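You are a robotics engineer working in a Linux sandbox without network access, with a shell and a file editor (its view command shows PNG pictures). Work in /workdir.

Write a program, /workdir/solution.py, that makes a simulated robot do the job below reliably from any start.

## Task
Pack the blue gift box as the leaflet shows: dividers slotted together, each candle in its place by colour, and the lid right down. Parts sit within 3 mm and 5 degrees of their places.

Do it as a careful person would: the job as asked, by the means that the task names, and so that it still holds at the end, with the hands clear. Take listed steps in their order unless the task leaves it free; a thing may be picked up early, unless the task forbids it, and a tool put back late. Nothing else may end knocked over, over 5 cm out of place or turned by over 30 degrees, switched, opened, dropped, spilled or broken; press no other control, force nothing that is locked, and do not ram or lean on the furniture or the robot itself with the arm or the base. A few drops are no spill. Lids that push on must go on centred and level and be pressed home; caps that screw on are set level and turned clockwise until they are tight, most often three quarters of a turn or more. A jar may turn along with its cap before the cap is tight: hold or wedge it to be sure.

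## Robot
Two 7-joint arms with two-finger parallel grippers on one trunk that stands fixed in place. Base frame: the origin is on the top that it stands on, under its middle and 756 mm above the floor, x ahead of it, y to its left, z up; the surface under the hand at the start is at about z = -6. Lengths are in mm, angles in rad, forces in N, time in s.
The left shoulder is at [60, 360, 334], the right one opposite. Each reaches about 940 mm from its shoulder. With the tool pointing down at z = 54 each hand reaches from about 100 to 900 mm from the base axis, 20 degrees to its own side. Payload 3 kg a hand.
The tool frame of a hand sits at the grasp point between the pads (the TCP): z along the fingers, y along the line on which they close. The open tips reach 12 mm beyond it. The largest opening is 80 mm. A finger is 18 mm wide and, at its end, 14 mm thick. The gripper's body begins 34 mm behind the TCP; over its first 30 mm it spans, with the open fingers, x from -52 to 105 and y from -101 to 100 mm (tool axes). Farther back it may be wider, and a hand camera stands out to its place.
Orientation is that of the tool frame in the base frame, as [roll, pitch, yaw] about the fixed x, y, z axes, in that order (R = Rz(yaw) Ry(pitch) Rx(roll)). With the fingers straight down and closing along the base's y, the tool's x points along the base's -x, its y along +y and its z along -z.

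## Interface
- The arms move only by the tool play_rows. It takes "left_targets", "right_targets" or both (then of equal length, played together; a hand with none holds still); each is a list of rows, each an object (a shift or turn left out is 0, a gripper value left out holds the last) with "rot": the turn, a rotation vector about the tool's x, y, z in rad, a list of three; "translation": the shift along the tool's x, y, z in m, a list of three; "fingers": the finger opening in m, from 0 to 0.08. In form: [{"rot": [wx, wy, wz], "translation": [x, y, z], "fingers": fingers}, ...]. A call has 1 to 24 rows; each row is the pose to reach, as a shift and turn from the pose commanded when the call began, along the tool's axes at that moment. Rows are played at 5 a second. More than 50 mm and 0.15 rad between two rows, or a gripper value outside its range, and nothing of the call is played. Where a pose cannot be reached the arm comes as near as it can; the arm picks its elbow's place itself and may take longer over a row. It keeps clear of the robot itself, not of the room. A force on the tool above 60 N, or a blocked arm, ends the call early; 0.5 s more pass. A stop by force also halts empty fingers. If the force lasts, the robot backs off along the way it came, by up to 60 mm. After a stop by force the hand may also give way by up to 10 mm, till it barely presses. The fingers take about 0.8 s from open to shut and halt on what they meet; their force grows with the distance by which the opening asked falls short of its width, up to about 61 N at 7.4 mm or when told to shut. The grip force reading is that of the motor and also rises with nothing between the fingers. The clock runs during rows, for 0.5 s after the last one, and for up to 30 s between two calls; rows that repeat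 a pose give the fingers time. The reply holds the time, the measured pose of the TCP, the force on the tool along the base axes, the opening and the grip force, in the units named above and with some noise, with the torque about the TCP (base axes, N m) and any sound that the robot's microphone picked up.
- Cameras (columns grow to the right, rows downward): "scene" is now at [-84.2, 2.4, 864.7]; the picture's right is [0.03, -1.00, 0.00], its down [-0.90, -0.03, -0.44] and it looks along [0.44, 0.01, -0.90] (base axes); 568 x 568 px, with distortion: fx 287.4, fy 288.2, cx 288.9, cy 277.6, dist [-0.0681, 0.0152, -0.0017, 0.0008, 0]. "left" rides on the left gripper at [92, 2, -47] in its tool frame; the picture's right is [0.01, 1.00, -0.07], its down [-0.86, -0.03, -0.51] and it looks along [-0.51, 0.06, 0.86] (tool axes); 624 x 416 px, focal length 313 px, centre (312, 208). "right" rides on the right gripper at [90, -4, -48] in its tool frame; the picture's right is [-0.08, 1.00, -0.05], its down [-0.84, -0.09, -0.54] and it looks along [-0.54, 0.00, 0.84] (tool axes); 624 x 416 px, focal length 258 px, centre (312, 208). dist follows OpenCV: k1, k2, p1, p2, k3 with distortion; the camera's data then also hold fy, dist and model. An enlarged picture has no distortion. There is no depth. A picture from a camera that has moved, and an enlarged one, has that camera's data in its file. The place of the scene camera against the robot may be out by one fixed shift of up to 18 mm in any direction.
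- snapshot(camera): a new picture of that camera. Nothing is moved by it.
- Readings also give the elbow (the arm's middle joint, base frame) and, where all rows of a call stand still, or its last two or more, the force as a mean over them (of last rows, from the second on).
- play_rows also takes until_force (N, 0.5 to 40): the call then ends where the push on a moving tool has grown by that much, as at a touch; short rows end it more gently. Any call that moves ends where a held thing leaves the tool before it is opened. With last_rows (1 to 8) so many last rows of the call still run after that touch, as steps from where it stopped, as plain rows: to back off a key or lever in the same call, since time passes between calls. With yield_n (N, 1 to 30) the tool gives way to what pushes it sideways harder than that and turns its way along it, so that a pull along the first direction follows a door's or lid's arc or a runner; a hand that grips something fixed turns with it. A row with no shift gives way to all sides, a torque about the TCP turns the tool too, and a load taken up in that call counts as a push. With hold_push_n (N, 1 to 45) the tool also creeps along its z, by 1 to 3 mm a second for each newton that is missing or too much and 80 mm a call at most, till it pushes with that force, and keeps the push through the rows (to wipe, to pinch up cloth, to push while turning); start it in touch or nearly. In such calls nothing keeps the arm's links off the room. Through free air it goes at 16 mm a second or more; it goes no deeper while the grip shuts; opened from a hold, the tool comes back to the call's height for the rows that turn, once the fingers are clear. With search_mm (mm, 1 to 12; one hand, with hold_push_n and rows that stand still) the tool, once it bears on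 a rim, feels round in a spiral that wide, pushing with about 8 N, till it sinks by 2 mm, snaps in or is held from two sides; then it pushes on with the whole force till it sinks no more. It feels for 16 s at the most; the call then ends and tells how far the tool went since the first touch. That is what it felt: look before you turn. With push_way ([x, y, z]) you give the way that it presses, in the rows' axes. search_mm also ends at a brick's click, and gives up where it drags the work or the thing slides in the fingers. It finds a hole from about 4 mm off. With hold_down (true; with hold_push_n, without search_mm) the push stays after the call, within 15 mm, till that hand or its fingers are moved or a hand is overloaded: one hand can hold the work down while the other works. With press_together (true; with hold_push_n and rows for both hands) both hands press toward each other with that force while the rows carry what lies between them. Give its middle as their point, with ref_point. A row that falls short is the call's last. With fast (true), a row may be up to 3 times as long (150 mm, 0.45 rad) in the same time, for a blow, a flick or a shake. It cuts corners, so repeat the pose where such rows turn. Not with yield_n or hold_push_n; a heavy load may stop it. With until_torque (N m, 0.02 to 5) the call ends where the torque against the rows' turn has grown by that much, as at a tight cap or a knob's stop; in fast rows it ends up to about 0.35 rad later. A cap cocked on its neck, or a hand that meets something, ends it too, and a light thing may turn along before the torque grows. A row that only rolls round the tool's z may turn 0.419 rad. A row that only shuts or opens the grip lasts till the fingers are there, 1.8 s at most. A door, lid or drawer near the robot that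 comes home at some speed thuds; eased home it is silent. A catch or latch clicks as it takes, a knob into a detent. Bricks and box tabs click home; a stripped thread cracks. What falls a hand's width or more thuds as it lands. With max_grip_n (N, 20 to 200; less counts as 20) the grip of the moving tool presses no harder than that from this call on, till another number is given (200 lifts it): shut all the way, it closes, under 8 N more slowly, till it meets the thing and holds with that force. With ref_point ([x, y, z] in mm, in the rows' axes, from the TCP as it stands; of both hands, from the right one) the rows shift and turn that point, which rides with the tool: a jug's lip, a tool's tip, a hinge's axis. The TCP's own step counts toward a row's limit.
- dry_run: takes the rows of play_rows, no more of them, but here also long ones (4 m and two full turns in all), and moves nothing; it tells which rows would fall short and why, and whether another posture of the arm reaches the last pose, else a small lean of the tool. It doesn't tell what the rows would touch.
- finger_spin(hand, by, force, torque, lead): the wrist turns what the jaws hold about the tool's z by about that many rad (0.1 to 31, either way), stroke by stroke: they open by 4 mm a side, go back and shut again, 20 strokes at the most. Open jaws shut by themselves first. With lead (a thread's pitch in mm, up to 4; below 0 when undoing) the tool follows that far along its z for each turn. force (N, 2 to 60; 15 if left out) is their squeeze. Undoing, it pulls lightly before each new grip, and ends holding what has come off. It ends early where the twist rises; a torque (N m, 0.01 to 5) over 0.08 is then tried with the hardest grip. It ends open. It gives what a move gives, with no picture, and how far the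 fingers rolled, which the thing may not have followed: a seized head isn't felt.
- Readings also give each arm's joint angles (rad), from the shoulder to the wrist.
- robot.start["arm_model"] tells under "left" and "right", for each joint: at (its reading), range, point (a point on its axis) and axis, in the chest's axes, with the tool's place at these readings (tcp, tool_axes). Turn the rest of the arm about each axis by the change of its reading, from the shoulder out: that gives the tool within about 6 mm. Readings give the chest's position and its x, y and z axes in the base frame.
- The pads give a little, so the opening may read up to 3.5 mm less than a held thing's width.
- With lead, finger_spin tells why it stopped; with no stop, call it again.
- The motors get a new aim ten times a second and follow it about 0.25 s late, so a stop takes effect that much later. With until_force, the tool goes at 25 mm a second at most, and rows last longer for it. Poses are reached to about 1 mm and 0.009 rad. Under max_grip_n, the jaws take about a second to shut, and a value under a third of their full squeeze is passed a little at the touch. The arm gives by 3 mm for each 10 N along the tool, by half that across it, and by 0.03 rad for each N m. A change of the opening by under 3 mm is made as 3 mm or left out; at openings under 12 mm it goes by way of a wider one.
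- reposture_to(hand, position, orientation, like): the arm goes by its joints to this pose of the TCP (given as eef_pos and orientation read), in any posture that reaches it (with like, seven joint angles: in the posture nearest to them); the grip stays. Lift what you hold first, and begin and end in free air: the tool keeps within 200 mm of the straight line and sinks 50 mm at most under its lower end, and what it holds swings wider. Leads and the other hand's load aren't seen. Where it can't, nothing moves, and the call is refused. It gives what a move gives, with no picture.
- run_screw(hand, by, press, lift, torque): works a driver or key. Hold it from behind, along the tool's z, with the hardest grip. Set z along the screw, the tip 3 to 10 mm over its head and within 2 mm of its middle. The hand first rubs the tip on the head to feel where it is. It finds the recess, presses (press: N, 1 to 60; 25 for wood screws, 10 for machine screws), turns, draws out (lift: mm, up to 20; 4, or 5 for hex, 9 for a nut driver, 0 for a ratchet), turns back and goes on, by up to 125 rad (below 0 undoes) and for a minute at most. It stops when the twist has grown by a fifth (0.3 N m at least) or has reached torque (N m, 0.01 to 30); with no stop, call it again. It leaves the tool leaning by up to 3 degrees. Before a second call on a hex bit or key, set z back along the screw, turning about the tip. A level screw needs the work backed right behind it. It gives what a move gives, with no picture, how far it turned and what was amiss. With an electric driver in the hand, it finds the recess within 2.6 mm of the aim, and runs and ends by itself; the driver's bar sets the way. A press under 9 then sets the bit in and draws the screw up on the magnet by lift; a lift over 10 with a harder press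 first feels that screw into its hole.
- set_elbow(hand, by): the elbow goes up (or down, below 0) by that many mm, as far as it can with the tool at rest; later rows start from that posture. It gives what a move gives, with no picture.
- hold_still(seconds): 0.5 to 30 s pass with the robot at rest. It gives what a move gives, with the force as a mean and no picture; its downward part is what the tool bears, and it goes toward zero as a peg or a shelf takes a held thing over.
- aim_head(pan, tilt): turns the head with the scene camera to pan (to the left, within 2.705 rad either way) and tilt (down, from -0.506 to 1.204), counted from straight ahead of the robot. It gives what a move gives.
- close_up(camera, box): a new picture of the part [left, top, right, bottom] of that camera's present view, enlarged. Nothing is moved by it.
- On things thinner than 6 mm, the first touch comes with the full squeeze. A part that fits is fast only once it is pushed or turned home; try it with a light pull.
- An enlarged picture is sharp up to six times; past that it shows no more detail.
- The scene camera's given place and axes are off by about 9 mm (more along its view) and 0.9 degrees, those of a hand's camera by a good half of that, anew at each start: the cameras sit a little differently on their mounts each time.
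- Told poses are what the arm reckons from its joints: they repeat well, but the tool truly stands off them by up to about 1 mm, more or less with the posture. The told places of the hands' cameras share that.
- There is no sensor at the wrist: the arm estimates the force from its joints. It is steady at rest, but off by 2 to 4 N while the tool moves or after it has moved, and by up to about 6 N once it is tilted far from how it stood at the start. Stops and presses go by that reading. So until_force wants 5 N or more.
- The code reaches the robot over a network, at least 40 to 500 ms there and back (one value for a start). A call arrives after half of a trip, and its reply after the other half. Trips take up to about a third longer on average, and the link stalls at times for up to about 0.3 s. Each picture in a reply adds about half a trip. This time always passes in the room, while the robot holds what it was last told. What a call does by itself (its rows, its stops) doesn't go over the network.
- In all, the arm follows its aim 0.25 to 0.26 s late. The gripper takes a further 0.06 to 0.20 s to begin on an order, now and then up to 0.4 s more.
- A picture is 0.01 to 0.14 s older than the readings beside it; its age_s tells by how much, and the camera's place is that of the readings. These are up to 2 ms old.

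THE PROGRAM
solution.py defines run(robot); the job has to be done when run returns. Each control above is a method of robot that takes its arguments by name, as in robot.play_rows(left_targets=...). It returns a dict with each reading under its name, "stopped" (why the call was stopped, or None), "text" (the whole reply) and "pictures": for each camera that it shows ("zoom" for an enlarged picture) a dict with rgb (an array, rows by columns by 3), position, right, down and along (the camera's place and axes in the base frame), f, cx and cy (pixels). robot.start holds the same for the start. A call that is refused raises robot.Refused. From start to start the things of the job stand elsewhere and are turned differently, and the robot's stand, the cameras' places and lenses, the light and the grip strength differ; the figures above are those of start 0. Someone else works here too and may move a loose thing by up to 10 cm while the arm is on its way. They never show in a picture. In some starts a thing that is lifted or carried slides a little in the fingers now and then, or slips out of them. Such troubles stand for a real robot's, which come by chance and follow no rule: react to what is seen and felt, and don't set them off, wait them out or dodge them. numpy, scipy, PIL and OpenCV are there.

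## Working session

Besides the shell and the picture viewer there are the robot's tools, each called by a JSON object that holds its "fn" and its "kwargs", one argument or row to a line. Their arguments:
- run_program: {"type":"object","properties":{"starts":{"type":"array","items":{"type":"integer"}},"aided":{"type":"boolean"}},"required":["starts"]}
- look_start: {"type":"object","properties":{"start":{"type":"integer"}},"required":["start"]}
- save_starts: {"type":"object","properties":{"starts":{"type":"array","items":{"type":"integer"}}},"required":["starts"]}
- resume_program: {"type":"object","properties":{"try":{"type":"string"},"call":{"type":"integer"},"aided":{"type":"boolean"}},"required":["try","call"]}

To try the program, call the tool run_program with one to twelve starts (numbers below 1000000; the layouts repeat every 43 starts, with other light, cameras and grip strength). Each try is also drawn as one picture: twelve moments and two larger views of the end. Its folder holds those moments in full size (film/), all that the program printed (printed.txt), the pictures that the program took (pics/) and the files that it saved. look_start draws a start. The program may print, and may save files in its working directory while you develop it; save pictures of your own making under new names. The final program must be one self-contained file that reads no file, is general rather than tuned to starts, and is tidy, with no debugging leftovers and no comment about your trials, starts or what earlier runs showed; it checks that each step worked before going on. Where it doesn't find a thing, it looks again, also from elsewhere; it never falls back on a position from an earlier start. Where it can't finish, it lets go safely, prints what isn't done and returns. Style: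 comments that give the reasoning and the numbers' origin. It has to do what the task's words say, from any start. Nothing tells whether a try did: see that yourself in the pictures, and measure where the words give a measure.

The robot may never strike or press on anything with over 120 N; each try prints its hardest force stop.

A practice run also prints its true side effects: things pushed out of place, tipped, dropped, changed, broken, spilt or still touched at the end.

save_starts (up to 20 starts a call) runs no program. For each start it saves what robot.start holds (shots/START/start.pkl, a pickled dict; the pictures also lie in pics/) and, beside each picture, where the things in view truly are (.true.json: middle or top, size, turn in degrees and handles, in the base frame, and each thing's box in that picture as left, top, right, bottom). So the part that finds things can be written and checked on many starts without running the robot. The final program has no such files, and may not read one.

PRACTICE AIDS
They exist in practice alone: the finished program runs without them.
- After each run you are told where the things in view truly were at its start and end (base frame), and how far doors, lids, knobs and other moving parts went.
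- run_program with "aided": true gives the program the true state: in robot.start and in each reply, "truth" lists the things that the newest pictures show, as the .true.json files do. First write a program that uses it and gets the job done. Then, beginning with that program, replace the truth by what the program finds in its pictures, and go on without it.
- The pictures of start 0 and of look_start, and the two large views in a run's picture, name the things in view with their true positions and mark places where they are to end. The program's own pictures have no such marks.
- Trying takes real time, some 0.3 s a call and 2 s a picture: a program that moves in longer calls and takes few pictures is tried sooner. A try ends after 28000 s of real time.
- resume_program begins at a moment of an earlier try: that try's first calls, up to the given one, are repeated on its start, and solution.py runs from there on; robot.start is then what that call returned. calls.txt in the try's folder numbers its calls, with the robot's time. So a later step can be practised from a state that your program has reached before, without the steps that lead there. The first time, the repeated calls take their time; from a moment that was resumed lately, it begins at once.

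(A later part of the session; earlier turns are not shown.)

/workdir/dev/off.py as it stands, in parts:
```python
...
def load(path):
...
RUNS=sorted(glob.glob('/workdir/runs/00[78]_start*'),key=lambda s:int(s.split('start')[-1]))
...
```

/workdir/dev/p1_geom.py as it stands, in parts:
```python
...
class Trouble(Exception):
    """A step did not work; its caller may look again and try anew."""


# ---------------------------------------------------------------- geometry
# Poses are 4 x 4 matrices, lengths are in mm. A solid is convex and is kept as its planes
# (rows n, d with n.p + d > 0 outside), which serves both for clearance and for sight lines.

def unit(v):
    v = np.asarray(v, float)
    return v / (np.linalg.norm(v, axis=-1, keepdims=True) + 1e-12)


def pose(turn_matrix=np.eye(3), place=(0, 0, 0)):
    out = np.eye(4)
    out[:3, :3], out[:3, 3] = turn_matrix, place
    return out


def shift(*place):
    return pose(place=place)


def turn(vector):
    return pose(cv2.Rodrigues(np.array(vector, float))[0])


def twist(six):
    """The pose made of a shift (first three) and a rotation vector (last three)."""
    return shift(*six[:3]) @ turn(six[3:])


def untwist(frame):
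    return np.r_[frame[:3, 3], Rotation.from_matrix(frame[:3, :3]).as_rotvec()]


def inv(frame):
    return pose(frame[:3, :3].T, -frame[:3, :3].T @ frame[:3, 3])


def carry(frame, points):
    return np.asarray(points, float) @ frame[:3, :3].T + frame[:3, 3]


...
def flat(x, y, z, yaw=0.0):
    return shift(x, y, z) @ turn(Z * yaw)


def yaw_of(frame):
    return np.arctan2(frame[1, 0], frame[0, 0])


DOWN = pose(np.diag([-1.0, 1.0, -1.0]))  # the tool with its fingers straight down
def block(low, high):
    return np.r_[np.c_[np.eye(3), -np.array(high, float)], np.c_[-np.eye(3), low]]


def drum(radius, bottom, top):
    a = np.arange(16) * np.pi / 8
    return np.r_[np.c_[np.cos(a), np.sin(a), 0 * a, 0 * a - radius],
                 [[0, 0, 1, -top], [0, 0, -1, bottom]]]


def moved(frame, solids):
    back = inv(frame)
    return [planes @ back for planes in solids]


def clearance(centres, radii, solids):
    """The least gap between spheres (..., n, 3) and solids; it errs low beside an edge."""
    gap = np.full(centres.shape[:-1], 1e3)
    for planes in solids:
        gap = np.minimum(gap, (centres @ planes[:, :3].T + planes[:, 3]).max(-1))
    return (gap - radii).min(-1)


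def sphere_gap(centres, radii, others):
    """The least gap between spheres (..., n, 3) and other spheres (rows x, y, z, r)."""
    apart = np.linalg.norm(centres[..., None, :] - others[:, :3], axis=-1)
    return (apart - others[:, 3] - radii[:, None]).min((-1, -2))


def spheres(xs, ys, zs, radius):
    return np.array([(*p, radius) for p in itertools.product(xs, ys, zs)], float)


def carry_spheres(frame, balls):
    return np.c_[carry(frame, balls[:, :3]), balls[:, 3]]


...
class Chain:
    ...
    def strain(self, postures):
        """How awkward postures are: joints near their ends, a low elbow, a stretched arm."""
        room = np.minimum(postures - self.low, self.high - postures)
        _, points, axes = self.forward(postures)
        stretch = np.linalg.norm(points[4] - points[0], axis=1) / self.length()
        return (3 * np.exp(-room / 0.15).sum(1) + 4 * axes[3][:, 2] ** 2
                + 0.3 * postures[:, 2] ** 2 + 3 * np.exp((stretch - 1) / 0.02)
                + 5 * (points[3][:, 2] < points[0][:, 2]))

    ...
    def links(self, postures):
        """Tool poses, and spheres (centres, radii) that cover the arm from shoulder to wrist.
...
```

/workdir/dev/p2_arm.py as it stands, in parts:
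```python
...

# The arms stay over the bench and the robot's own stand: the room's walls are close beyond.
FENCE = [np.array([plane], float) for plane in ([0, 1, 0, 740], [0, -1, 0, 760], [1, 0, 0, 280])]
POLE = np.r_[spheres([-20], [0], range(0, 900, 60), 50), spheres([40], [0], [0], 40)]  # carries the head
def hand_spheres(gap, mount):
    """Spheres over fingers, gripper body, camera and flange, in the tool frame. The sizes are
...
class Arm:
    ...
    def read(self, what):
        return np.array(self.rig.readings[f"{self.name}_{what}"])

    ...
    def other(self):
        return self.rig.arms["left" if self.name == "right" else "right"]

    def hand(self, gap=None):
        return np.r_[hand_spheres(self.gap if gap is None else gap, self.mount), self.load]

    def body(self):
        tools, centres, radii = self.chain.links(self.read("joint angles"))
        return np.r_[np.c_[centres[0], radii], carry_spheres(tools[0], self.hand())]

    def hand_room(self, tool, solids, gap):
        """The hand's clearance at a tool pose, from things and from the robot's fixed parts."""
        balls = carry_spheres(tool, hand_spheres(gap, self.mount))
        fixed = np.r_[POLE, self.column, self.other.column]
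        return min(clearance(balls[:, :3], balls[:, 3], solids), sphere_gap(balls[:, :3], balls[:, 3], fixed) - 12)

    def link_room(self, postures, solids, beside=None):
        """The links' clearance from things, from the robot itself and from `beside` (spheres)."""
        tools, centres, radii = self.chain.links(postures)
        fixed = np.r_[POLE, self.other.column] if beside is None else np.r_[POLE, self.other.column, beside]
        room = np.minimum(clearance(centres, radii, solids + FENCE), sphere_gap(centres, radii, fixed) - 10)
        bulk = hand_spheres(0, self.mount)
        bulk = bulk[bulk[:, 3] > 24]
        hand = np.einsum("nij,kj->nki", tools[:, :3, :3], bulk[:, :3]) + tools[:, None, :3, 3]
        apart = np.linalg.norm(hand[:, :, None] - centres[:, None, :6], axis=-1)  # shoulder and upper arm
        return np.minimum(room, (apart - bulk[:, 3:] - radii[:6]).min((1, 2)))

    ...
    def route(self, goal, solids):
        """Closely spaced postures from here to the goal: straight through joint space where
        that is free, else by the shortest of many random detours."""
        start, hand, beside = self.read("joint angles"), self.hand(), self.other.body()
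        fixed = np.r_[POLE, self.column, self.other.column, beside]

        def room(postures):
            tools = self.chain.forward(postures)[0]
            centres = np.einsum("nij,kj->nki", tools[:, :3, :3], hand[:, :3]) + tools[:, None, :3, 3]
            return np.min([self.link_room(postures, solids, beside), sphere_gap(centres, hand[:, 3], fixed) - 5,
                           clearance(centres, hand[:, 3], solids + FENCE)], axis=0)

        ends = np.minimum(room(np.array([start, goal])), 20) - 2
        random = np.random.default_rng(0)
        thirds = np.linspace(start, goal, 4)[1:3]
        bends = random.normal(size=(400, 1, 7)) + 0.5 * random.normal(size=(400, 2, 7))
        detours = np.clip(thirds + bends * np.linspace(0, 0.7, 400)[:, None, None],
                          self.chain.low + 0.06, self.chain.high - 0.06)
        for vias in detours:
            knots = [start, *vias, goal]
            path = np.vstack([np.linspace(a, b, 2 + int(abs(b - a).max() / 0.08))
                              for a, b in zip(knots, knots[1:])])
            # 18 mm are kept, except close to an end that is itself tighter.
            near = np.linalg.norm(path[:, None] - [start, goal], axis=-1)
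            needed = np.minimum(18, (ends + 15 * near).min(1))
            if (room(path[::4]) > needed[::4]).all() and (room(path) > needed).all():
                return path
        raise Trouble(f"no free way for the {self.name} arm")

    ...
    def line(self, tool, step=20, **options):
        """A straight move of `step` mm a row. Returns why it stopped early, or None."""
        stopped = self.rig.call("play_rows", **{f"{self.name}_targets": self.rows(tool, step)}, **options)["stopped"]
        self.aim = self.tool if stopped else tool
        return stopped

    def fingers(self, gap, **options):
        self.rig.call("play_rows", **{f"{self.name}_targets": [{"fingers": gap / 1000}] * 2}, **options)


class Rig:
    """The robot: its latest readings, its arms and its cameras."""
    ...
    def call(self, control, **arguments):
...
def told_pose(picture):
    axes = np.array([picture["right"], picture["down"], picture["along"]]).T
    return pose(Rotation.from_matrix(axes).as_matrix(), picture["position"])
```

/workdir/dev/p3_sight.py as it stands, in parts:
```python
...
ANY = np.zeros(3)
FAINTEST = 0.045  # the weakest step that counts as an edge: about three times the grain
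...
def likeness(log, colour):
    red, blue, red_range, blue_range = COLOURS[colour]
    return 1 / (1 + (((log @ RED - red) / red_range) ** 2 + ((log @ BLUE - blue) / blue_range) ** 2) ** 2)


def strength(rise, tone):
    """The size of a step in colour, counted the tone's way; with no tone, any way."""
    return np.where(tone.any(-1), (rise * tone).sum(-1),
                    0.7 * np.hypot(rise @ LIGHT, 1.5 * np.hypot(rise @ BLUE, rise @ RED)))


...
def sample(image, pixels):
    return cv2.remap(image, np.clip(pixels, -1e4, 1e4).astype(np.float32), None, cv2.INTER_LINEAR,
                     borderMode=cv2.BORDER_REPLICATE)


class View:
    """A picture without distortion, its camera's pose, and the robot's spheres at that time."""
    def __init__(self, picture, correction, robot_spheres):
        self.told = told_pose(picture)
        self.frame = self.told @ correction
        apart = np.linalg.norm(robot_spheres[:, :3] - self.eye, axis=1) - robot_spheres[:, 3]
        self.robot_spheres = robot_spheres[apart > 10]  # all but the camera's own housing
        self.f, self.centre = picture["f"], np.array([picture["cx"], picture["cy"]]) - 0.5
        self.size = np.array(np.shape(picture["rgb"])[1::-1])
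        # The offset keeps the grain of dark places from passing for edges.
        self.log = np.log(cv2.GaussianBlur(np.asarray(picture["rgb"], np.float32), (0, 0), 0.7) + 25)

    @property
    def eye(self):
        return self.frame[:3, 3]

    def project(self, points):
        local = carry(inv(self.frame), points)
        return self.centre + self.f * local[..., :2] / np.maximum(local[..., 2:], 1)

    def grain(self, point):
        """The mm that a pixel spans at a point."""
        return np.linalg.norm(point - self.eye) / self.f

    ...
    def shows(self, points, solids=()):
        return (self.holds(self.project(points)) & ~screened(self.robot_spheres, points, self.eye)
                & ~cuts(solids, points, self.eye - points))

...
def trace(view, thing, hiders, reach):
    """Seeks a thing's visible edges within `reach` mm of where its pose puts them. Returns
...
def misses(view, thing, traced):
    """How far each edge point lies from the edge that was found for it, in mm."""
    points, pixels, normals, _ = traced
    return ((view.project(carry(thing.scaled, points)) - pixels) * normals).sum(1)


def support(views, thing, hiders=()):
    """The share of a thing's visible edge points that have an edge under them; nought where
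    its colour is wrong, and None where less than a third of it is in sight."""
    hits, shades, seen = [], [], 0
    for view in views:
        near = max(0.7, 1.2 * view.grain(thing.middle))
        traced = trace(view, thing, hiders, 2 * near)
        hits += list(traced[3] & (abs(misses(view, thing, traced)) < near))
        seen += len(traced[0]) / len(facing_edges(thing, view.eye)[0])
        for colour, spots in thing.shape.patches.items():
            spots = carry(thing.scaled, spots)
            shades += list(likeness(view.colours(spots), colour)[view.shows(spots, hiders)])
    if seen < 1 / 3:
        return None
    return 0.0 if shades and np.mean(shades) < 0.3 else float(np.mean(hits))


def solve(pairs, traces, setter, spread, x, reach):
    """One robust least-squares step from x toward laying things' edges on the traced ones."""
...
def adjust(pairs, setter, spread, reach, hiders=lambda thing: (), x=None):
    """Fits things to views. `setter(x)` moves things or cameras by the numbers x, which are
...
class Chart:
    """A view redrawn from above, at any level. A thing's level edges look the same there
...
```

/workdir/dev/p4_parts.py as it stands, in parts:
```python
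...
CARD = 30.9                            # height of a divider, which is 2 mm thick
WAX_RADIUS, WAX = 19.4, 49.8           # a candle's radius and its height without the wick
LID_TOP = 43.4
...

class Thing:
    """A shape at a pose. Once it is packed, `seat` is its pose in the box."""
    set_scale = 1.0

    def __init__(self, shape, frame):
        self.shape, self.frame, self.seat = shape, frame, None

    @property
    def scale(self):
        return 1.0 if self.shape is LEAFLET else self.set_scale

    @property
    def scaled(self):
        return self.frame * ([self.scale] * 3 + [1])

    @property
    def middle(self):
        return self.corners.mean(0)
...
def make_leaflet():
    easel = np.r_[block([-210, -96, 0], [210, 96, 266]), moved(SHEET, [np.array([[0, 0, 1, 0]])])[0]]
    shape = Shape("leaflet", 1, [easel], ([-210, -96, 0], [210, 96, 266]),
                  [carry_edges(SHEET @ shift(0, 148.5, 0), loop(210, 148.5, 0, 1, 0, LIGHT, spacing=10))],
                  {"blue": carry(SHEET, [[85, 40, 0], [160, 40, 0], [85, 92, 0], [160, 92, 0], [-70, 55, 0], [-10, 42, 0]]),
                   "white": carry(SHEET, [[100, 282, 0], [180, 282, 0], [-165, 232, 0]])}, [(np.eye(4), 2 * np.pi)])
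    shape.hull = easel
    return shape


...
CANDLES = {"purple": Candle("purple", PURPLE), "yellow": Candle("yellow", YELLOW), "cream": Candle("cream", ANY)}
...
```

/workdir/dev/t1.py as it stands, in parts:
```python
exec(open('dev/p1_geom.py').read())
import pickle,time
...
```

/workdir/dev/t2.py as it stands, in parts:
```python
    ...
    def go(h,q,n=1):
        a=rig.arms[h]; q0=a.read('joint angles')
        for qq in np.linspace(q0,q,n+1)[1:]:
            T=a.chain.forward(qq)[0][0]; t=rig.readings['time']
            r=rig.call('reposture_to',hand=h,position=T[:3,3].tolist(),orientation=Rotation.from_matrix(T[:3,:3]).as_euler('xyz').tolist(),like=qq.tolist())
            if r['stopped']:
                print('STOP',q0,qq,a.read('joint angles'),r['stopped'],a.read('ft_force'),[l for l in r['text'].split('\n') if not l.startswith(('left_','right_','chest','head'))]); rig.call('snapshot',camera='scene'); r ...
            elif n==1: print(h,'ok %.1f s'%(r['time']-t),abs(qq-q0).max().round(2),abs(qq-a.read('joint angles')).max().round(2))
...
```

```bash
cd /workdir && python3 - <<'E'
s=open('dev/p3_sight.py').read()
old=s[s.index("        hits += list(traced[3] & (abs(misses"):s.index("        seen += len(traced[0])")]
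s=s.replace(old,'''        if not len(traced[0]):
            continue
        normal = 1.3 * unit(traced[2])
        ways = np.stack([normal, normal[:, ::-1] * [1, -1]])
        across, along = strength(sample(view.log, traced[1] + ways) - sample(view.log, traced[1] - ways), ANY)
        runs_right = along < 0.4 * across + FAINTEST / 5
        hits += list(traced[3] & runs_right & (abs(misses(view, thing, traced)) < near))
''')
open('dev/p3_sight.py','w').write(s)

s=open('dev/p4_parts.py').read()
old=s[s.index('class Thing:'):s.index('    @property\n    def scale(')]
s=s.replace(old,'''class Thing:
    """A shape at a pose. `trust` is the support that it had when last seen, nought if it is lost.
    A thing in the rack, in the box or in a hand has that as its `holder`."""
    set_scale = 1.0

    def __init__(self, shape, frame=np.eye(4)):
        self.shape, self.frame = shape, frame
        self.trust, self.holder = 0.0, None

''')
open('dev/p4_parts.py','w').write(s)

s=open('dev/p2_arm.py').read()
old=s[s.index('# The arms stay over'):s.index('POLE =')]
s=s.replace(old,'').replace('solids + FENCE','solids')
s=s.replace('''    def body(self):
        tools, centres, radii = self.chain.links(self.read("joint angles"))
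        return np.r_[np.c_[centres[0], radii], carry_spheres(tools[0], self.hand())]
''','''    def body(self, posture=None, gap=None):
        """Spheres over links and hand, as the arm stands now or in a given posture."""
        tools, centres, radii = self.chain.links(self.read("joint angles") if posture is None else posture)
        hand = hand_spheres(self.gap if gap is None else gap, self.mount)
        return np.r_[np.c_[centres[0], radii], carry_spheres(self.tool if posture is None else tools[0], hand)]

    def looking(self, point, yaw, distance, tilt=0.0):
        """The tool pose that has a point in the middle of the hand camera's picture."""
        attitude = turn(Z * yaw) @ DOWN @ turn(Y * tilt)
        return shift(*(point - carry(attitude @ self.mount, [0, 0, distance]))) @ attitude
''').replace('''    def hand(self, gap=None):
        return np.r_[hand_spheres(self.gap if gap is None else gap, self.mount), self.load]

''','').replace('''        start, hand, beside = self.read("joint angles"), self.hand(), self.other.body()
        fixed = np.r_[POLE, self.column, self.other.column, beside]
''','''        start, hand = self.read("joint angles"), np.r_[hand_spheres(self.gap, self.mount), self.load]
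        beside = np.r_[self.other.body(), carry_spheres(self.other.tool, self.other.load)]
        fixed = np.r_[POLE, self.column, self.other.column, beside]
        if apart(self.body(goal), beside) < 12:
            raise Blocked(f"the {self.other.name} arm is in the way")
''').replace('raise Trouble(f"no free way','raise Blocked(f"no free way')
s=s.replace("sphere_gap(balls[:, :3], balls[:, 3], fixed) - 12","apart(balls, fixed) - 12")
s=s.replace("apart = np.linalg.norm(hand[:, :, None]","spans = np.linalg.norm(hand[:, :, None]").replace("(apart - bulk","(spans - bulk")
s=s.replace('''    def fingers(self''','''    def settle(self, tool):
        """Comes down onto a pose until the readings agree with it. The joints stick by about
        0.5 mm against the way they last went, so each try ends going down, as the next move will."""
        aim = tool
        for _ in range(4):
            self.glide(shift(0, 0, 8) @ aim)
            self.glide(aim, 3)
            miss = untwist(inv(self.tool) @ tool)
            if np.linalg.norm((tool - self.tool)[:2, 3]) < 0.25 and np.linalg.norm(miss[3:]) < 0.004:
                break
            aim = tool @ inv(self.tool) @ aim

    def glide(self, tool, step=20):
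        """A straight move through what should be free air."""
        stopped = self.line(tool, step)
        if stopped:
            raise Trouble(f"the {self.name} arm was stopped: {stopped}")

    def fingers(self''')
open('dev/p2_arm.py','w').write(s)

s=open('dev/p1_geom.py').read()
s=s.replace('''def spheres(xs''','''def apart(balls, others):
    return sphere_gap(balls[:, :3], balls[:, 3], others)


def spheres(xs''').replace("    apart = np.linalg.norm(centres[..., None, :] - others[:, :3], axis=-1)\n    return (apart -","    spans = np.linalg.norm(centres[..., None, :] - others[:, :3], axis=-1)\n    return (spans -")
s=s.replace('''try anew."""
''','''try anew."""


class Blocked(Trouble):
    """An arm has no free way to where it should go."""
''')
s=s.replace('''+ 5 * (points[3][:, 2] < points[0][:, 2]))''','''+ 5 * (points[3][:, 2] < points[0][:, 2]))''')
open('dev/p1_geom.py','w').write(s)
s=open('dev/p3_sight.py').read()
s=s.replace("apart = np.linalg.norm(robot_spheres","gaps = np.linalg.norm(robot_spheres").replace("robot_spheres[apart > 10]","robot_spheres[gaps > 10]")
open('dev/p3_sight.py','w').write(s)
E
python3 dev/t6.py 5; python3 - <<'E'
import pickle
st=pickle.load(open('/workdir/shots/0/start.pkl','rb')); print(st['arm_model']['left']['range'])
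E
```

```text
rt0 left 2.2s box 0.65/0.85 e4 | box 0.51/0.49 e34 | purp 0.94/0.72 e3 | yell 0.76/0.92 e1 | yell_ 0.64/0.26 e6 | crea 0.95/0.90 e2 | crea_ 0.89/0.34 e7 | rack 0.89/0.88 e39 | rack 0.51/0.50 e46 | rack 0.44/0.60 e67
rt0 right 2.1s box 0.45/0.60 e11 | lid 0.87/0.81 e6 | lid 0.41/0.49 e58 | purp 0.97/0.87 e7 | purp_ 0.84/0.29 e10 | yell_ 0.94/0.55 e10 | yell 0.90/0.75 e3 | crea 1.00/0.64 e5 | rack 0.55/0.54 e637 | rack 0.51/0.64 e518 | rack 0.45/0.55 e642
rt0 scene 2.2s lid 0.92/0.83 e5 | purp 0.97/0.91 e3 | purp_ 0.94/0.47 e11 | yell_ 0.89/0.35 e8 | yell 0.87/0.85 e4 | crea_ 0.84/0.49 e357 | rack 0.47/0.62 e515 | rack 0.46/0.48 e625 | rack 0.44/0.63 e609
rt0 scene 2.2s box 0.78/0.83 e1 | purp 1.00/0.93 e0 | purp_ 0.92/0.52 e4 | yell_ 0.97/0.38 e8 | yell 0.95/0.76 e6 | crea 1.00/0.72 e6 | crea_ 0.96/0.36 e7 | rack 0.99/0.98 e40 | rack 0.51/0.55 e18 | rack 0.46/0.69 e85
rt5 left 2.0s purp 0.89/0.87 e1 | purp_ 0.68/0.47 e17 | yell_ 0.88/0.91 e3 | crea_ 0.85/0.88 e5 | crea_ 0.78/0.48 e352 | crea_ 0.71/0.47 e335 | rack 0.93/0.87 e40 | rack 0.42/0.57 e65 | rack 0.32/0.45 e5
rt5 right 2.2s box 0.69/0.70 e2 | lid 0.88/0.85 e3 | lid 0.44/0.51 e63 | purp 0.91/0.92 e6 | purp_ 0.77/0.54 e15 | yell_ 0.86/0.61 e15 | yell 0.80/0.84 e10 | crea_ 0.96/0.62 e4 | crea_ 0.79/0.47 e103 | rack 0.36/0.47 e535
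rt5 scene 2.3s box 0.76/0.89 e2 | lid 0.92/0.83 e6 | yell 0.98/0.90 e5 | yell_ 0.96/0.33 e9 | crea_ 0.97/0.83 e6 | crea_ 0.81/0.51 e360 | rack 0.34/0.55 e497
rt5 scene 2.2s box 0.64/0.46 e323 | purp 1.00/0.93 e4 | yell_ 0.98/0.89 e4 | crea_ 0.98/0.92 e3 | rack 1.00/0.98 e41 | rack 0.56/0.59 e20
rt6 left 2.0s box 0.55/0.69 e5 | purp 0.96/0.84 e3 | purp_ 0.96/0.36 e7 | purp_ 0.95/0.74 e3 | yell_ 0.86/0.59 e18 | yell 0.85/0.88 e5 | rack 0.96/0.95 e38 | rack 0.51/0.47 e98 | rack 0.45/0.62 e58
rt6 right 1.9s lid 0.84/0.85 e3 | yell_ 0.95/0.80 e3 | crea_ 0.86/0.46 e234 | crea_ 0.84/0.52 e386 | rack 0.44/0.48 e695 | rack 0.44/0.73 e619 | rack 0.41/0.46 e673 | rack 0.41/0.62 e722
rt6 scene 2.2s lid 0.94/0.81 e6 | yell_ 0.81/0.77 e4 | yell 0.55/0.19 e8 | crea 0.88/0.86 e2 | crea 0.88/0.92 e3 | rack 0.49/0.55 e728
rt6 scene 2.3s box 0.71/0.71 e1 | box 0.59/0.45 e337 | purp 0.98/0.84 e1 | purp_ 0.97/0.86 e4 | purp_ 0.96/0.42 e12 | yell_ 0.86/0.53 e6 | yell 0.84/0.81 e3 | crea_ 0.91/0.47 e600 | rack 0.83/0.98 e38 | rack 0.45/0.51 e17
rt7 left 2.0s box 0.55/0.74 e8 | purp 1.00/0.95 e4 | purp_ 0.89/0.55 e16 | yell 0.92/0.93 e14 | yell_ 0.88/0.56 e24 | yell_ 0.86/0.47 e5 | crea 0.96/0.82 e1 | rack 0.97/0.94 e40 | rack 0.52/0.53 e62 | rack 0.48/0.62 e66 | rack 0.44/0.54 e4
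rt7 right 2.1s box 0.57/0.56 e5 | lid 0.92/0.82 e5 | purp_ 0.83/0.58 e8 | purp 0.82/0.58 e2 | yell 0.79/0.81 e10 | yell_ 0.75/0.34 e3 | yell_ 0.73/0.62 e15 | crea_ 0.89/0.48 e185 | rack 0.41/0.49 e636
rt7 scene 2.3s box 0.77/0.96 e1 | lid 0.89/0.84 e3 | purp 1.00/0.96 e2 | purp_ 0.76/0.28 e4 | yell 0.91/0.97 e2 | crea 0.95/0.98 e1 | crea_ 0.82/0.29 e2 | rack 0.46/0.54 e504 | rack 0.38/0.46 e505
rt7 scene 2.1s purp 0.99/1.00 e3 | yell 0.96/0.95 e5 | crea 0.99/0.79 e1 | rack 0.99/0.98 e39 | rack 0.52/0.55 e17
rt8 left 1.9s box 0.68/0.67 e2 | purp 0.99/0.90 e1 | purp 0.99/0.86 e1 | purp_ 0.57/0.26 e6 | purp_ 0.51/0.18 e8 | yell_ 0.85/0.47 e25 | yell_ 0.82/0.41 e10 | yell 0.77/0.73 e4 | crea_ 0.99/0.88 e2 | rack 0.95/0.91 e37 | rack 0.41/0.57 e56
rt8 right 1.8s crea_ 0.91/0.47 e470
rt8 scene 2.2s lid 0.92/0.86 e5 | yell 0.96/0.89 e2 | yell 0.93/0.86 e2 | yell_ 0.86/0.30 e10 | yell_ 0.85/0.28 e3 | crea 0.99/0.93 e0 | crea_ 0.85/0.46 e529 | rack 0.58/0.52 e685
rt8 scene 2.0s box 0.87/0.86 e2 | purp 0.96/0.85 e1 | purp_ 0.96/0.69 e14 | purp 0.96/0.82 e2 | yell 0.93/0.81 e2 | yell_ 0.86/0.36 e9 | crea_ 1.00/0.92 e4
[[-2.86234, 2.86234], [-1.72788, 1.72788], [-2.86234, 2.86234], [0.10472, 3.03687], [-2.86234, 2.86234], [-0.57596, 3.12414], [-3.64774, 2.07694]]
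```

```bash
cd /workdir && cat > dev/p5_bench.py <<'E'


# --------------------------------------------------------------- the bench
# Limits on a thing's support. A thing that is there has 0.7 to 1; chance edges give up to 0.55.
SURE, LIKELY, GONE = 0.75, 0.58, 0.4


def lens_matrix(picture):
    return np.array([[picture["f"], 0, picture["cx"]], [0, picture.get("fy", picture["f"]), picture["cy"]], [0, 0, 1]])


def distortion(picture):
    return np.array(picture.get("dist", np.zeros(5)), float)


def around(point, half):
    return np.array([point[:2] - half, point[:2] + half])


def margin(points, by):
    return (np.asarray(points, float)[:, None] + by * np.r_[np.eye(3), -np.eye(3)]).reshape(-1, 3)


def overlap(one, other):
    """Whether two things would fill the same room: a point well inside one lies in the other."""
    return any(clearance((a.corners + a.middle) / 2, 0, [b.hull]) < 0 for a, b in ((one, other), (other, one)))


class Bench:
    """What is known of the bench and the things on it, and the looking that keeps it true."""

    def __init__(self, rig):
        self.rig = rig
        self.height = -6.0  # as the robot's description has it, until the box's foot is measured
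        self.corrections = {camera: np.eye(4) for camera in rig.lenses}
        self.things = [Thing(shape) for shape in (BOX, RACK, LID, LEAFLET, LONG, SHORT, *CANDLES.values())
                       for _ in range(shape.count)]
        self.box, self.rack, self.lid, self.leaflet = self.things[:4]
        self.rack_filled = False
        self.cloth = []
        first = rig.lenses["scene"]
        straight = cv2.undistort(np.asarray(first["rgb"]), lens_matrix(first), distortion(first), None,
                                 lens_matrix(dict(first, fy=first["f"])))
        self.first_view = self.view("scene", dict(first, rgb=straight))
        self.find_outline()

    def view(self, camera, picture):
        arms = self.rig.arms.values()
        return View(picture, self.corrections[camera], np.vstack([POLE[:3], *(np.r_[arm.body(), arm.column] for arm in arms)]))

    def look(self, camera, points=None):
        """A new picture, enlarged as far as the points and the lens (six times) allow."""
        lens = self.rig.lenses[camera]
        size = np.array(np.shape(lens["rgb"])[1::-1], float)
        low, high = 0 * size, size
        if points is not None:
            arm = self.rig.arms.get(camera)
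            frame = arm.tool @ arm.mount if arm else told_pose(lens) @ self.corrections[camera]
            local = np.maximum(carry(inv(frame), points), [-np.inf, -np.inf, 1])
            pixels = cv2.projectPoints(local, np.zeros(3), np.zeros(3), lens_matrix(lens), distortion(lens))[0][:, 0]
            low, high = np.clip(pixels.min(0), 0, size), np.clip(pixels.max(0), 0, size)
        half = size / 2 * max(*(high - low) / size, 1 / 6)
        middle = np.clip((low + high) / 2, half, size - half)
        reply = self.rig.call("close_up", camera=camera, box=np.r_[middle - half, middle + half].tolist())
        return self.view(camera, reply["pictures"]["zoom"])

    def plan_view(self):
        """The first scene picture from above: places, and colours against the bench's own, which
        is taken between the arms' feet, where little stands."""
        grid = np.stack(np.meshgrid(np.arange(-100, 1000, 4), np.arange(-900, 900, 4), self.height, indexing="ij"), -1)[:, :, 0]
        colours = cv2.GaussianBlur(self.first_view.colours(grid), (0, 0), 1)
        return grid, colours - np.median(colours[(abs(grid[..., :2] - [150, 0]) < [70, 200]).all(-1)], axis=0)

    def find_outline(self):
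        """Fences the arms in over the bench: a wall stands at its far edge and furniture close
        beside it. Behind the robot the elbows have room."""
        grid, colours = self.plan_view()
        top = (np.hypot(colours @ RED, colours @ BLUE) < 0.06) & (abs(colours @ LIGHT) < 0.6)
        pieces = ndimage.label(ndimage.binary_opening(top, iterations=3))[0]
        ahead = pieces[(abs(grid[..., :2] - [300, 0]) < [300, 480]).all(-1)]
        middle, sides, degrees = cv2.minAreaRect(np.float32(grid[np.isin(pieces, ahead[ahead > 0])][:, :2]))
        self.outline = cv2.boxPoints((middle, sides, degrees))
        frame = flat(*middle, 0, np.radians((degrees + 45) % 90 - 45))
        depth, width = carry(inv(frame), np.c_[self.outline, np.zeros(4)]).max(0)[:2]
        self.fence = moved(frame, np.array([[[-1, 0, 0, depth - 20]], [[0, -1, 0, width + 15]], [[0, 1, 0, width + 15]]]))
        self.fence.append(np.array([[1.0, 0, 0, 280]]))

    def find_cloth(self):
        """The heap of yellow cloth is the only yellow thing wider than 70 mm. It is kept clear
        of as a mound 150 mm high."""
        grid, colours = self.plan_view()
        yellow = ndimage.binary_closing((colours @ BLUE < -0.35) & (colours @ (BLUE + RED) < -0.17), iterations=2)
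        disc = cv2.getStructuringElement(cv2.MORPH_ELLIPSE, (17, 17))
        pieces, count = ndimage.label(ndimage.binary_opening(yellow, disc))
        self.cloth = []
        for piece in range(1, count + 1):
            places = grid[pieces == piece]
            if all(np.linalg.norm(places.mean(0) - thing.middle) > 130 for thing in (self.rack, self.lid) if thing.trust):
                mound = drum(0, self.height, self.height + 150)
                mound[:16, 2] = 0.4
                mound[:16, 3] = -(places @ mound[:16, :3].T).max(0) - 25
                self.cloth.append(mound / np.linalg.norm(mound[:, :3], axis=1, keepdims=True))

    def known(self, *but):
        return [thing for thing in self.things if thing.trust and thing not in but]

    def hiders(self, *but):
        return [solid for thing in self.known(*but) for solid in thing.solids]

    def solids(self, *but, ground=BOARD):
        """What the arms keep clear of. The boards are counted as if they covered the bench."""
        standing = [thing for thing in self.known(*but) if not isinstance(thing.holder, Arm)]
        out = [np.array([[0, 0, 1, -self.height - ground]]), *self.fence, *self.cloth]
        if not self.leaflet.trust:
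            out.append(block([420, -1e3, -50], [1e3, 1e3, LEAFLET.high[2]]))
        return out + [solid for thing in standing for solid in thing.solids]

    def move(self, thing, frame):
        """Notes a thing's new pose; what it holds has gone along."""
        for held in self.things:
            if held.holder is thing:
                held.frame = frame @ inv(thing.frame) @ held.frame
        thing.frame = frame

    def refit(self, views, thing, reach, lean=1e-4):
        """Measures a thing near where it was, and returns whether it is still there."""
        trial = Thing(thing.shape, thing.frame)
        trust = fit(views, trial, self.hiders(thing), reach, lean) or 0
        if trust >= LIKELY:
            self.move(thing, trial.frame)
            thing.trust = max(thing.trust, trust)
        return trust >= LIKELY

    def check(self, view):
        """Counts the loose things as lost that a view shows to be gone."""
        for thing in self.known(self.leaflet):
            if thing.holder is None and view.grain(thing.middle) < 2:
                hiders = self.hiders(thing)
                trust = support([view], thing, hiders)
                if trust is not None and trust < GONE and (fit([view], Thing(thing.shape, thing.frame), hiders, 8) or 0) < GONE:
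                    thing.trust = 0.0

    def candidates(self, chart, shape):
        """The likeliest guesses for a shape, each fitted, with its support as its trust."""
        settled = [thing for thing in self.known() if thing.trust >= SURE and getattr(thing.holder, "shape", None) is not shape]
        hiders = [solid for thing in settled for solid in thing.solids]
        found = []
        for rest, span in shape.rests:
            guesses = sorted(chart.guesses(shape, shift(0, 0, self.height) @ rest, span), key=lambda guess: -guess[0])
            things = (Thing(shape, frame) for _, frame in guesses)
            things = (thing for thing in things if chart.view.shows(thing.middle[None], hiders)[0]
                      and cv2.pointPolygonTest(self.outline, thing.middle[:2], False) > 0
                      and not any(overlap(thing, other) for other in settled))
            for thing in itertools.islice(things, 2 + shape.count):
                thing.trust = fit([chart.view], thing, hiders, 3.2 * chart.cell) or 0
                found += [thing] if thing.trust >= LIKELY else []
        return found

    def seek(self, view, zone, shapes):
        """Looks in a zone for those things of the shapes that are lost or doubtful."""
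        def open_things(shape):
            return [thing for thing in self.things if thing.shape is shape and thing.holder is None and thing.trust < SURE]

        shapes = [shape for shape in shapes if open_things(shape)]
        if not shapes:
            return
        radius = max(shape.radius for shape in shapes)
        chart = Chart(view, zone, max(2.5, radius / 42), 1.1 * radius)
        found = [thing for shape in shapes for thing in self.candidates(chart, shape)]
        for new in sorted(found, key=lambda thing: -thing.trust):
            own = open_things(new.shape)
            rivals = [thing for thing in self.known() if thing.holder not in own and overlap(thing, new)]
            old = min(own, key=lambda thing: (thing not in rivals, thing.trust), default=None)
            if old and all(thing.trust < new.trust and thing.holder is None for thing in (old, *rivals)):
                for thing in rivals:
                    thing.trust = 0.0
                # The box and the rack look the same both ways round; they keep the nearer way.
                reversed_ = old.shape in (BOX, RACK) and old.frame[:3, 0] @ new.frame[:3, 0] < 0
                self.move(old, new.frame @ turn(Z * np.pi * reversed_))
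                old.trust = new.trust

    def review(self, view, zone):
        self.check(view)
        self.seek(view, zone, [BOX, LID, RACK])
        self.seek(view, zone, [*CANDLES.values()] + [LONG, SHORT] * self.rack_filled)

    def half(self, side):
        """The zone of the bench ahead of the robot and to one side."""
        low, high = self.outline.min(0), self.outline.max(0)
        return np.array([[70, -90 if side > 0 else low[1]], [high[0] - 60, high[1] if side > 0 else 90]])

    def survey(self, side):
        (x0, y0), (x1, y1) = zone = self.half(side)
        self.review(self.look("scene", list(itertools.product([x0, x1], [y0, y1], [self.height]))), zone)

    def fill_rack(self):
        """Enters the dividers as standing in the rack's grooves."""
        if self.rack.frame[0, 1] > 0:
            self.rack.frame = self.rack.frame @ turn(Z * np.pi)
        dividers = [thing for thing in self.things if thing.shape in (LONG, SHORT)]
        for thing, (_, y) in zip(dividers, GROOVES):
            thing.frame = self.rack.frame @ shift(0, y * thing.scale, 2.6 * thing.scale)
            thing.holder, thing.trust = self.rack, SURE
        self.rack_filled = True

    def read_leaflet(self, camera):
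        """The candles' colours in the leaflet's step 4: back row, then front row, each from the
        left. None unless each is plain to see and each colour comes twice."""
        wax = np.array([[127, 227], [149, 222], [172, 216], [116, 210], [141, 205], [164, 200]])  # mm on the sheet
        spots = wax[:, None] + list(itertools.product(range(-6, 7, 2), range(-3, 4, 2)))
        spots = carry(SHEET, np.pad(spots, ((0, 0), (0, 0), (0, 1))))
        view = self.look(camera, margin(self.leaflet.corners, 20))
        sheet = Thing(LEAFLET, self.leaflet.frame)
        if (fit([view], sheet, self.hiders(self.leaflet), 20, 0.03) or 0) < LIKELY:
            return None
        spots = carry(sheet.frame, spots)
        if not view.shows(spots[:, 0]).all():
            return None
        colours = np.median(view.colours(spots), axis=1)
        likes = np.array([likeness(colours, colour) for colour in CANDLES])
        order = [list(CANDLES)[i] for i in likes.argmax(0)]
        return order if likes.max(0).min() > 0.15 and sorted(order) == sorted([*CANDLES] * 2) else None

    def calibrate(self, sightings):
        """Finds how the cameras truly sit, the set's scale and the bench's height from views of
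        the box. `sightings` holds (camera, view, the box as fitted in that view alone)."""
        cameras = list(dict.fromkeys(camera for camera, _, _ in sightings))
        begin, box, before = sightings[0][2].frame, Thing(BOX), dict(self.corrections)
        begin, scale = flat(*begin[:3, 3], yaw_of(begin)), Thing.set_scale
        pairs = [(view, box) for _, view, _ in sightings]
        traces = [trace(view, seen, [], 2) for _, view, seen in sightings]
        corrections = {}

        def setter(x):
            box.frame, Thing.set_scale = begin @ flat(*x[:4]), scale + x[4]
            corrections.update({camera: before[camera] @ twist(six) for camera, six in zip(cameras, x[5:].reshape(-1, 6))})
            for camera, view, _ in sightings:
                view.frame = view.told @ corrections[camera]

        # The cameras' spreads are those of the robot's description.
        spread = np.r_[20, 20, 20, 0.05, 0.03,
                       np.ravel([[14] * 3 + [0.016] * 3 if camera == "scene" else [5] * 3 + [0.009] * 3 for camera in cameras])]
        x = np.zeros(len(spread))
        for reach in (30, 10, 4, 2):
            x = solve(pairs, traces, setter, spread, x, reach)
        adjust(pairs, setter, spread, 2, lambda _: self.hiders(self.box), x)
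        if min(support([view], box, self.hiders(self.box)) or 0 for view, _ in pairs) < GONE:
            Thing.set_scale = scale
            raise Trouble("the views of the box don't agree")
        self.corrections.update(corrections)
        for arm in self.rig.arms.values():
            arm.mount = arm.mount @ inv(before[arm.name]) @ self.corrections[arm.name]
        self.box.frame, self.height = box.frame, box.frame[2, 3]
        self.first_view.frame = self.first_view.told @ self.corrections["scene"]
        self.find_outline()
E
cat > dev/t7.py <<'E'
exec(open('/workdir/dev/off.py').read()); exec(open('/workdir/dev/p5_bench.py').read())
import json
ims=[]
for s in range(31):
    class R: start=pickle.load(open(f'shots/{s}/start.pkl','rb'))
    T=json.load(open(glob.glob(f'/workdir/shots/{s}/pics/*scene.true.json')[0])); T=T if isinstance(T,list) else T['things']
    t0=time.time(); b=Bench(Rig(R)); v=b.first_view
    b.seek(v,[[350,-600],[780,600]],[LEAFLET]); t1=time.time()
    b.seek(v,[[100,-600],[600,600]],[BOX,LID,RACK]); b.find_cloth()
    L=[t for t in T if 'leaflet' in t['name']]; S=[t for t in T if 'shirt' in t['name']]
    print(s,'%.1f'%(t1-t0),np.array([t.trust for t in b.things[:4]]),(b.leaflet.middle-L[0]['centre']).round() if L else None,round(np.degrees(yaw_of(b.leaflet.frame))),len(b.cloth))
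    g,_=b.plan_view(); im=np.uint8(np.clip(np.exp(v.colours(g))-25,0,255))
    for c in b.cloth:
        for z in (0,100): im[abs(((g+Z*z+.1)@c[:16,:3].T+c[:16,3]).max(-1))<3]=(255,0,0)
    ims.append(im[::-1,::-1][30:,60:-60])
sheet(ims[:30],6,k=.9)
E
python3 dev/t7.py
```

```text
Traceback (most recent call last):
  File "/workdir/dev/t7.py", line 8, in <module>
    b.seek(v,[[350,-600],[780,600]],[LEAFLET]); t1=time.time()
    ~~~~~~^^^^^^^^^^^^^^^^^^^^^^^^^^^^^^^^^^^^
  File "<string>", line 169, in seek
  File "<string>", line 149, in candidates
  File "<string>", line 279, in guesses
ZeroDivisionError: division by zero
```

View /workdir/m.png

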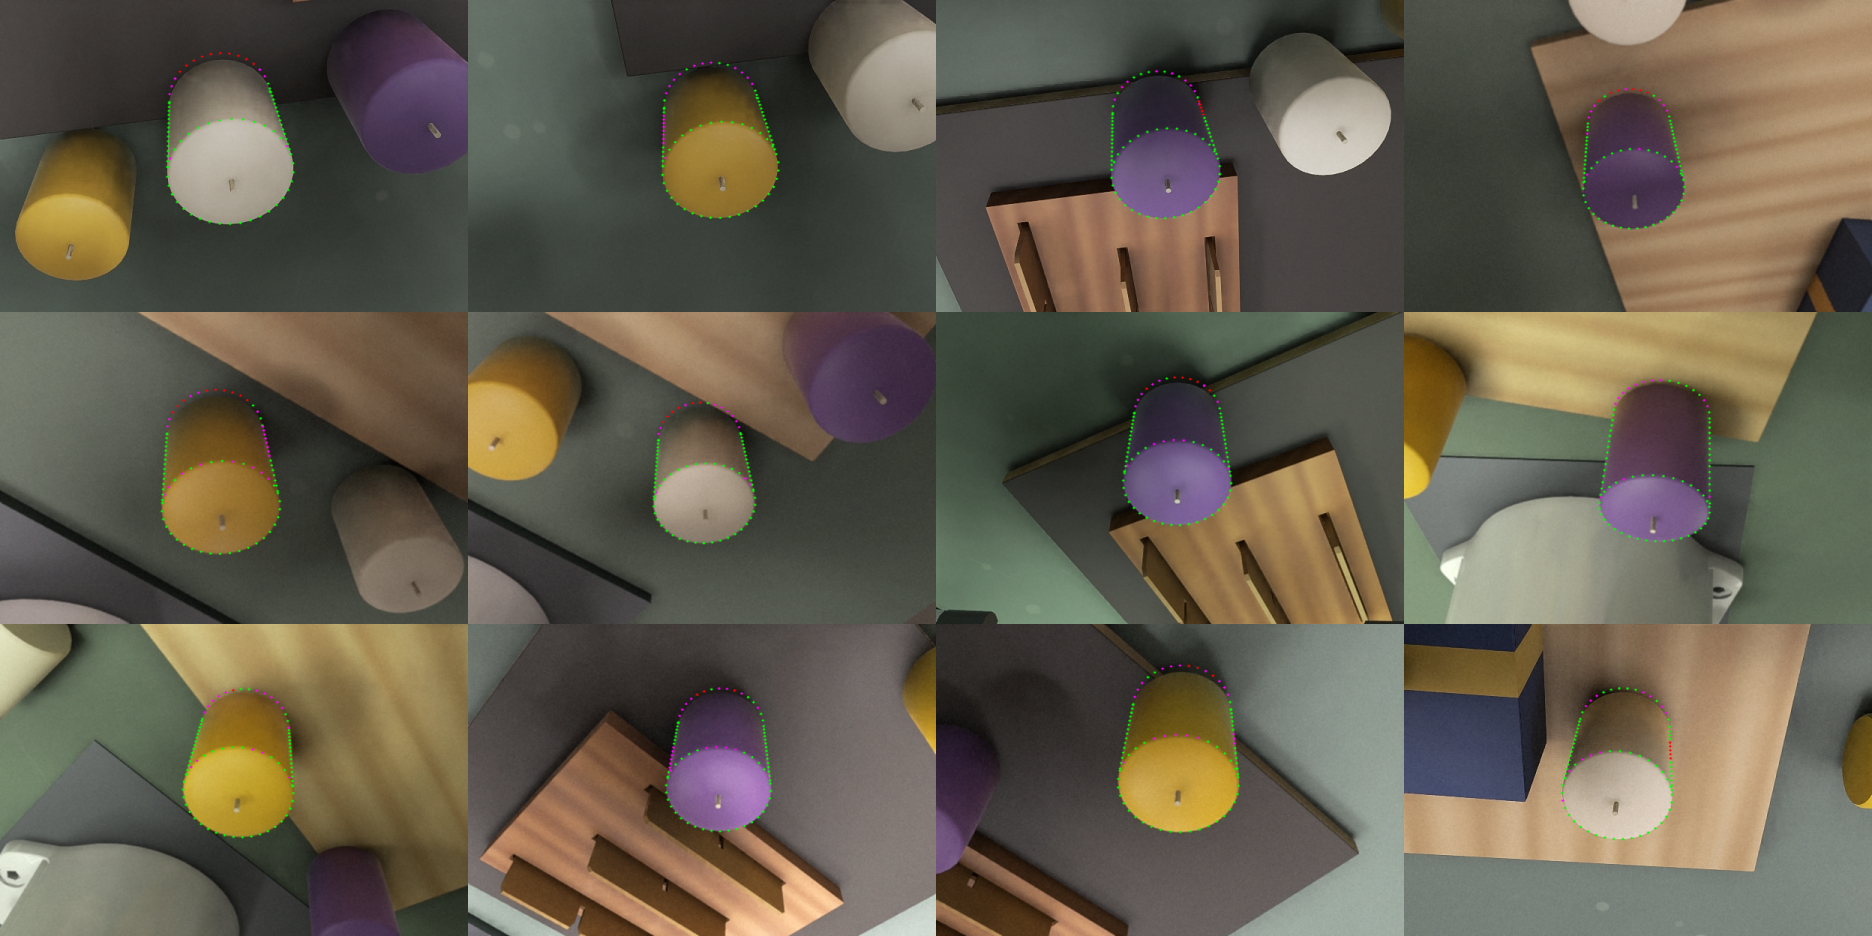

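```bash
cd /workdir && sed -i 's/WAX_RADIUS, WAX = 19.4, 49.8 /WAX_RADIUS, WAX = 19.5, 48.3 /; s/\[-165, 232, 0\]\])}, \[(np.eye(4), 2 \* np.pi)\])/[-165, 232, 0]])},\n                  [(turn(Z * (-np.pi \/ 2 - 0.8)), 1.6)])  # it faces the robot/' dev/p4_parts.py && cat > /tmp/a.py <<'E'
exec(open('/workdir/dev/off.py').read())
cal=pickle.load(open('/workdir/dev/cal.pkl','rb'))
res=[]
for r in RUNS:
    V,truth,rig=load(r); fix,F,s=cal[r]; Thing.set_scale=s
    for v in V:
        v.frame=v.told@fix[v.camera]
        if v.zoom and 'votive' in v.tag:
            t=min([t for t in truth if t['name']==v.tag],key=lambda t:np.linalg.norm(v.project(t['centre'])-v.size/2))
            if t['tilt']>10: continue
            z=F[2,3]+(0 if t['foot_top_z'][0]<F[2,3]+5 else 10.8*s)
            c=Thing(CANDLES[v.tag.split()[0]],flat(*t['centre'][:2],z)); sup=fit([v],c,[],6); tr=trace(v,c,[],2.5); m=misses(v,c,tr); ok=tr[3]
            res.append([*(c.frame[:3,3]-[*t['centre'][:2],z]),*[np.median(m[ok&k]) for k in (tr[0][:,2]>48,tr[0][:,2]<1,(tr[0][:,2]>1)&(tr[0][:,2]<48))],sup])
res=np.array(res); print(np.nanmedian(res,0),np.nanstd(res,0),np.sort(res[:,-1])[:20])
E
python3 /tmp/a.py; python3 dev/t7.py
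```

```text
[ 0.1  -0.21 -0.8  -0.03 -0.46  0.13  0.91] [1.   0.86 1.06 0.02 0.34 0.14 0.07] [0.73 0.74 0.76 0.8  0.82 0.82 0.83 0.85 0.85 0.85 0.85 0.85 0.86 0.86 0.86 0.87 0.87 0.88 0.88 0.89]
0 0.2 [0.   0.93 0.7  0.81] [-38.   6.  36.] -83 1
1 0.2 [0.   0.66 0.67 0.  ] [-646.  338.    4.] 0 0
2 0.2 [0.72 0.94 0.71 0.  ] [-637.  317.    2.] 0 1
3 0.2 [0.   0.92 0.66 0.94] [ 15. -23.  25.] -86 1
4 0.2 [0.   0.84 0.7  0.  ] [-590.  313.    5.] 0 1
5 0.2 [0.   0.68 0.7  0.  ] [-592.  419.    1.] 0 1
6 0.2 [0.63 0.94 0.   0.  ] [-602.  307.    6.] 0 1
7 0.2 [0.65 0.95 0.75 0.71] [-3. 15.  4.] -87 1
8 0.2 [0.   0.88 0.63 0.87] [-12.  15.  29.] -95 1
9 0.2 [0.67 0.84 0.   0.  ] [-588.  212.    4.] 0 1
10 0.2 [0.   0.93 0.74 0.7 ] [ 37. -13. -36.] -90 1
11 0.2 [0.62 0.92 0.63 0.  ] [-673.  368.    2.] 0 1
12 0.2 [0.   0.81 0.69 0.9 ] [-10.  -7.  24.] -86 1
13 0.2 [0.   0.6  0.78 0.  ] [-589.  364.    6.] 0 1
14 0.2 [0.67 0.88 0.   0.  ] [-656.  395.    5.] 0 1
15 0.2 [0.   0.93 0.65 0.  ] [-606.  366.    7.] 0 1
16 0.2 [0.   0.8  0.74 0.  ] [-566.  253.    1.] 0 1
17 0.2 [0.   0.   0.74 0.64] [11. 14. 17.] -99 1
18 0.2 [0.64 0.93 0.68 0.  ] [-661.  263.    1.] 0 1
19 0.2 [0.68 0.93 0.77 0.83] [-12. -11.  25.] -86 1
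20 0.2 [0.   0.9  0.75 0.95] [ 1.  4. 28.] -86 1
21 0.2 [0.   0.92 0.71 0.  ] [-613.  338.    1.] 0 1
22 0.2 [0.   0.94 0.72 0.  ] [-614.  281.    3.] 0 1
23 0.2 [0.   0.95 0.73 0.99] [ -6. -18.  27.] -85 1
24 0.2 [0.   0.95 0.73 0.  ] [-670.  224.    8.] 0 1
25 0.2 [0.72 0.93 0.67 0.95] [ 0.  6. 16.] -85 1
26 0.2 [0.59 0.93 0.73 0.74] [12. 15. 19.] -83 1
27 0.2 [0.   0.94 0.68 0.  ] [-649.  324.    5.] 0 1
28 0.2 [0.   0.92 0.67 0.  ] [-617.  347.    9.] 0 1
29 0.2 [0.   0.87 0.72 0.  ] [-584.  258.   10.] 0 1
30 0.2 [0.   0.88 0.   0.86] [-10.   8.  21.] -94 1
```

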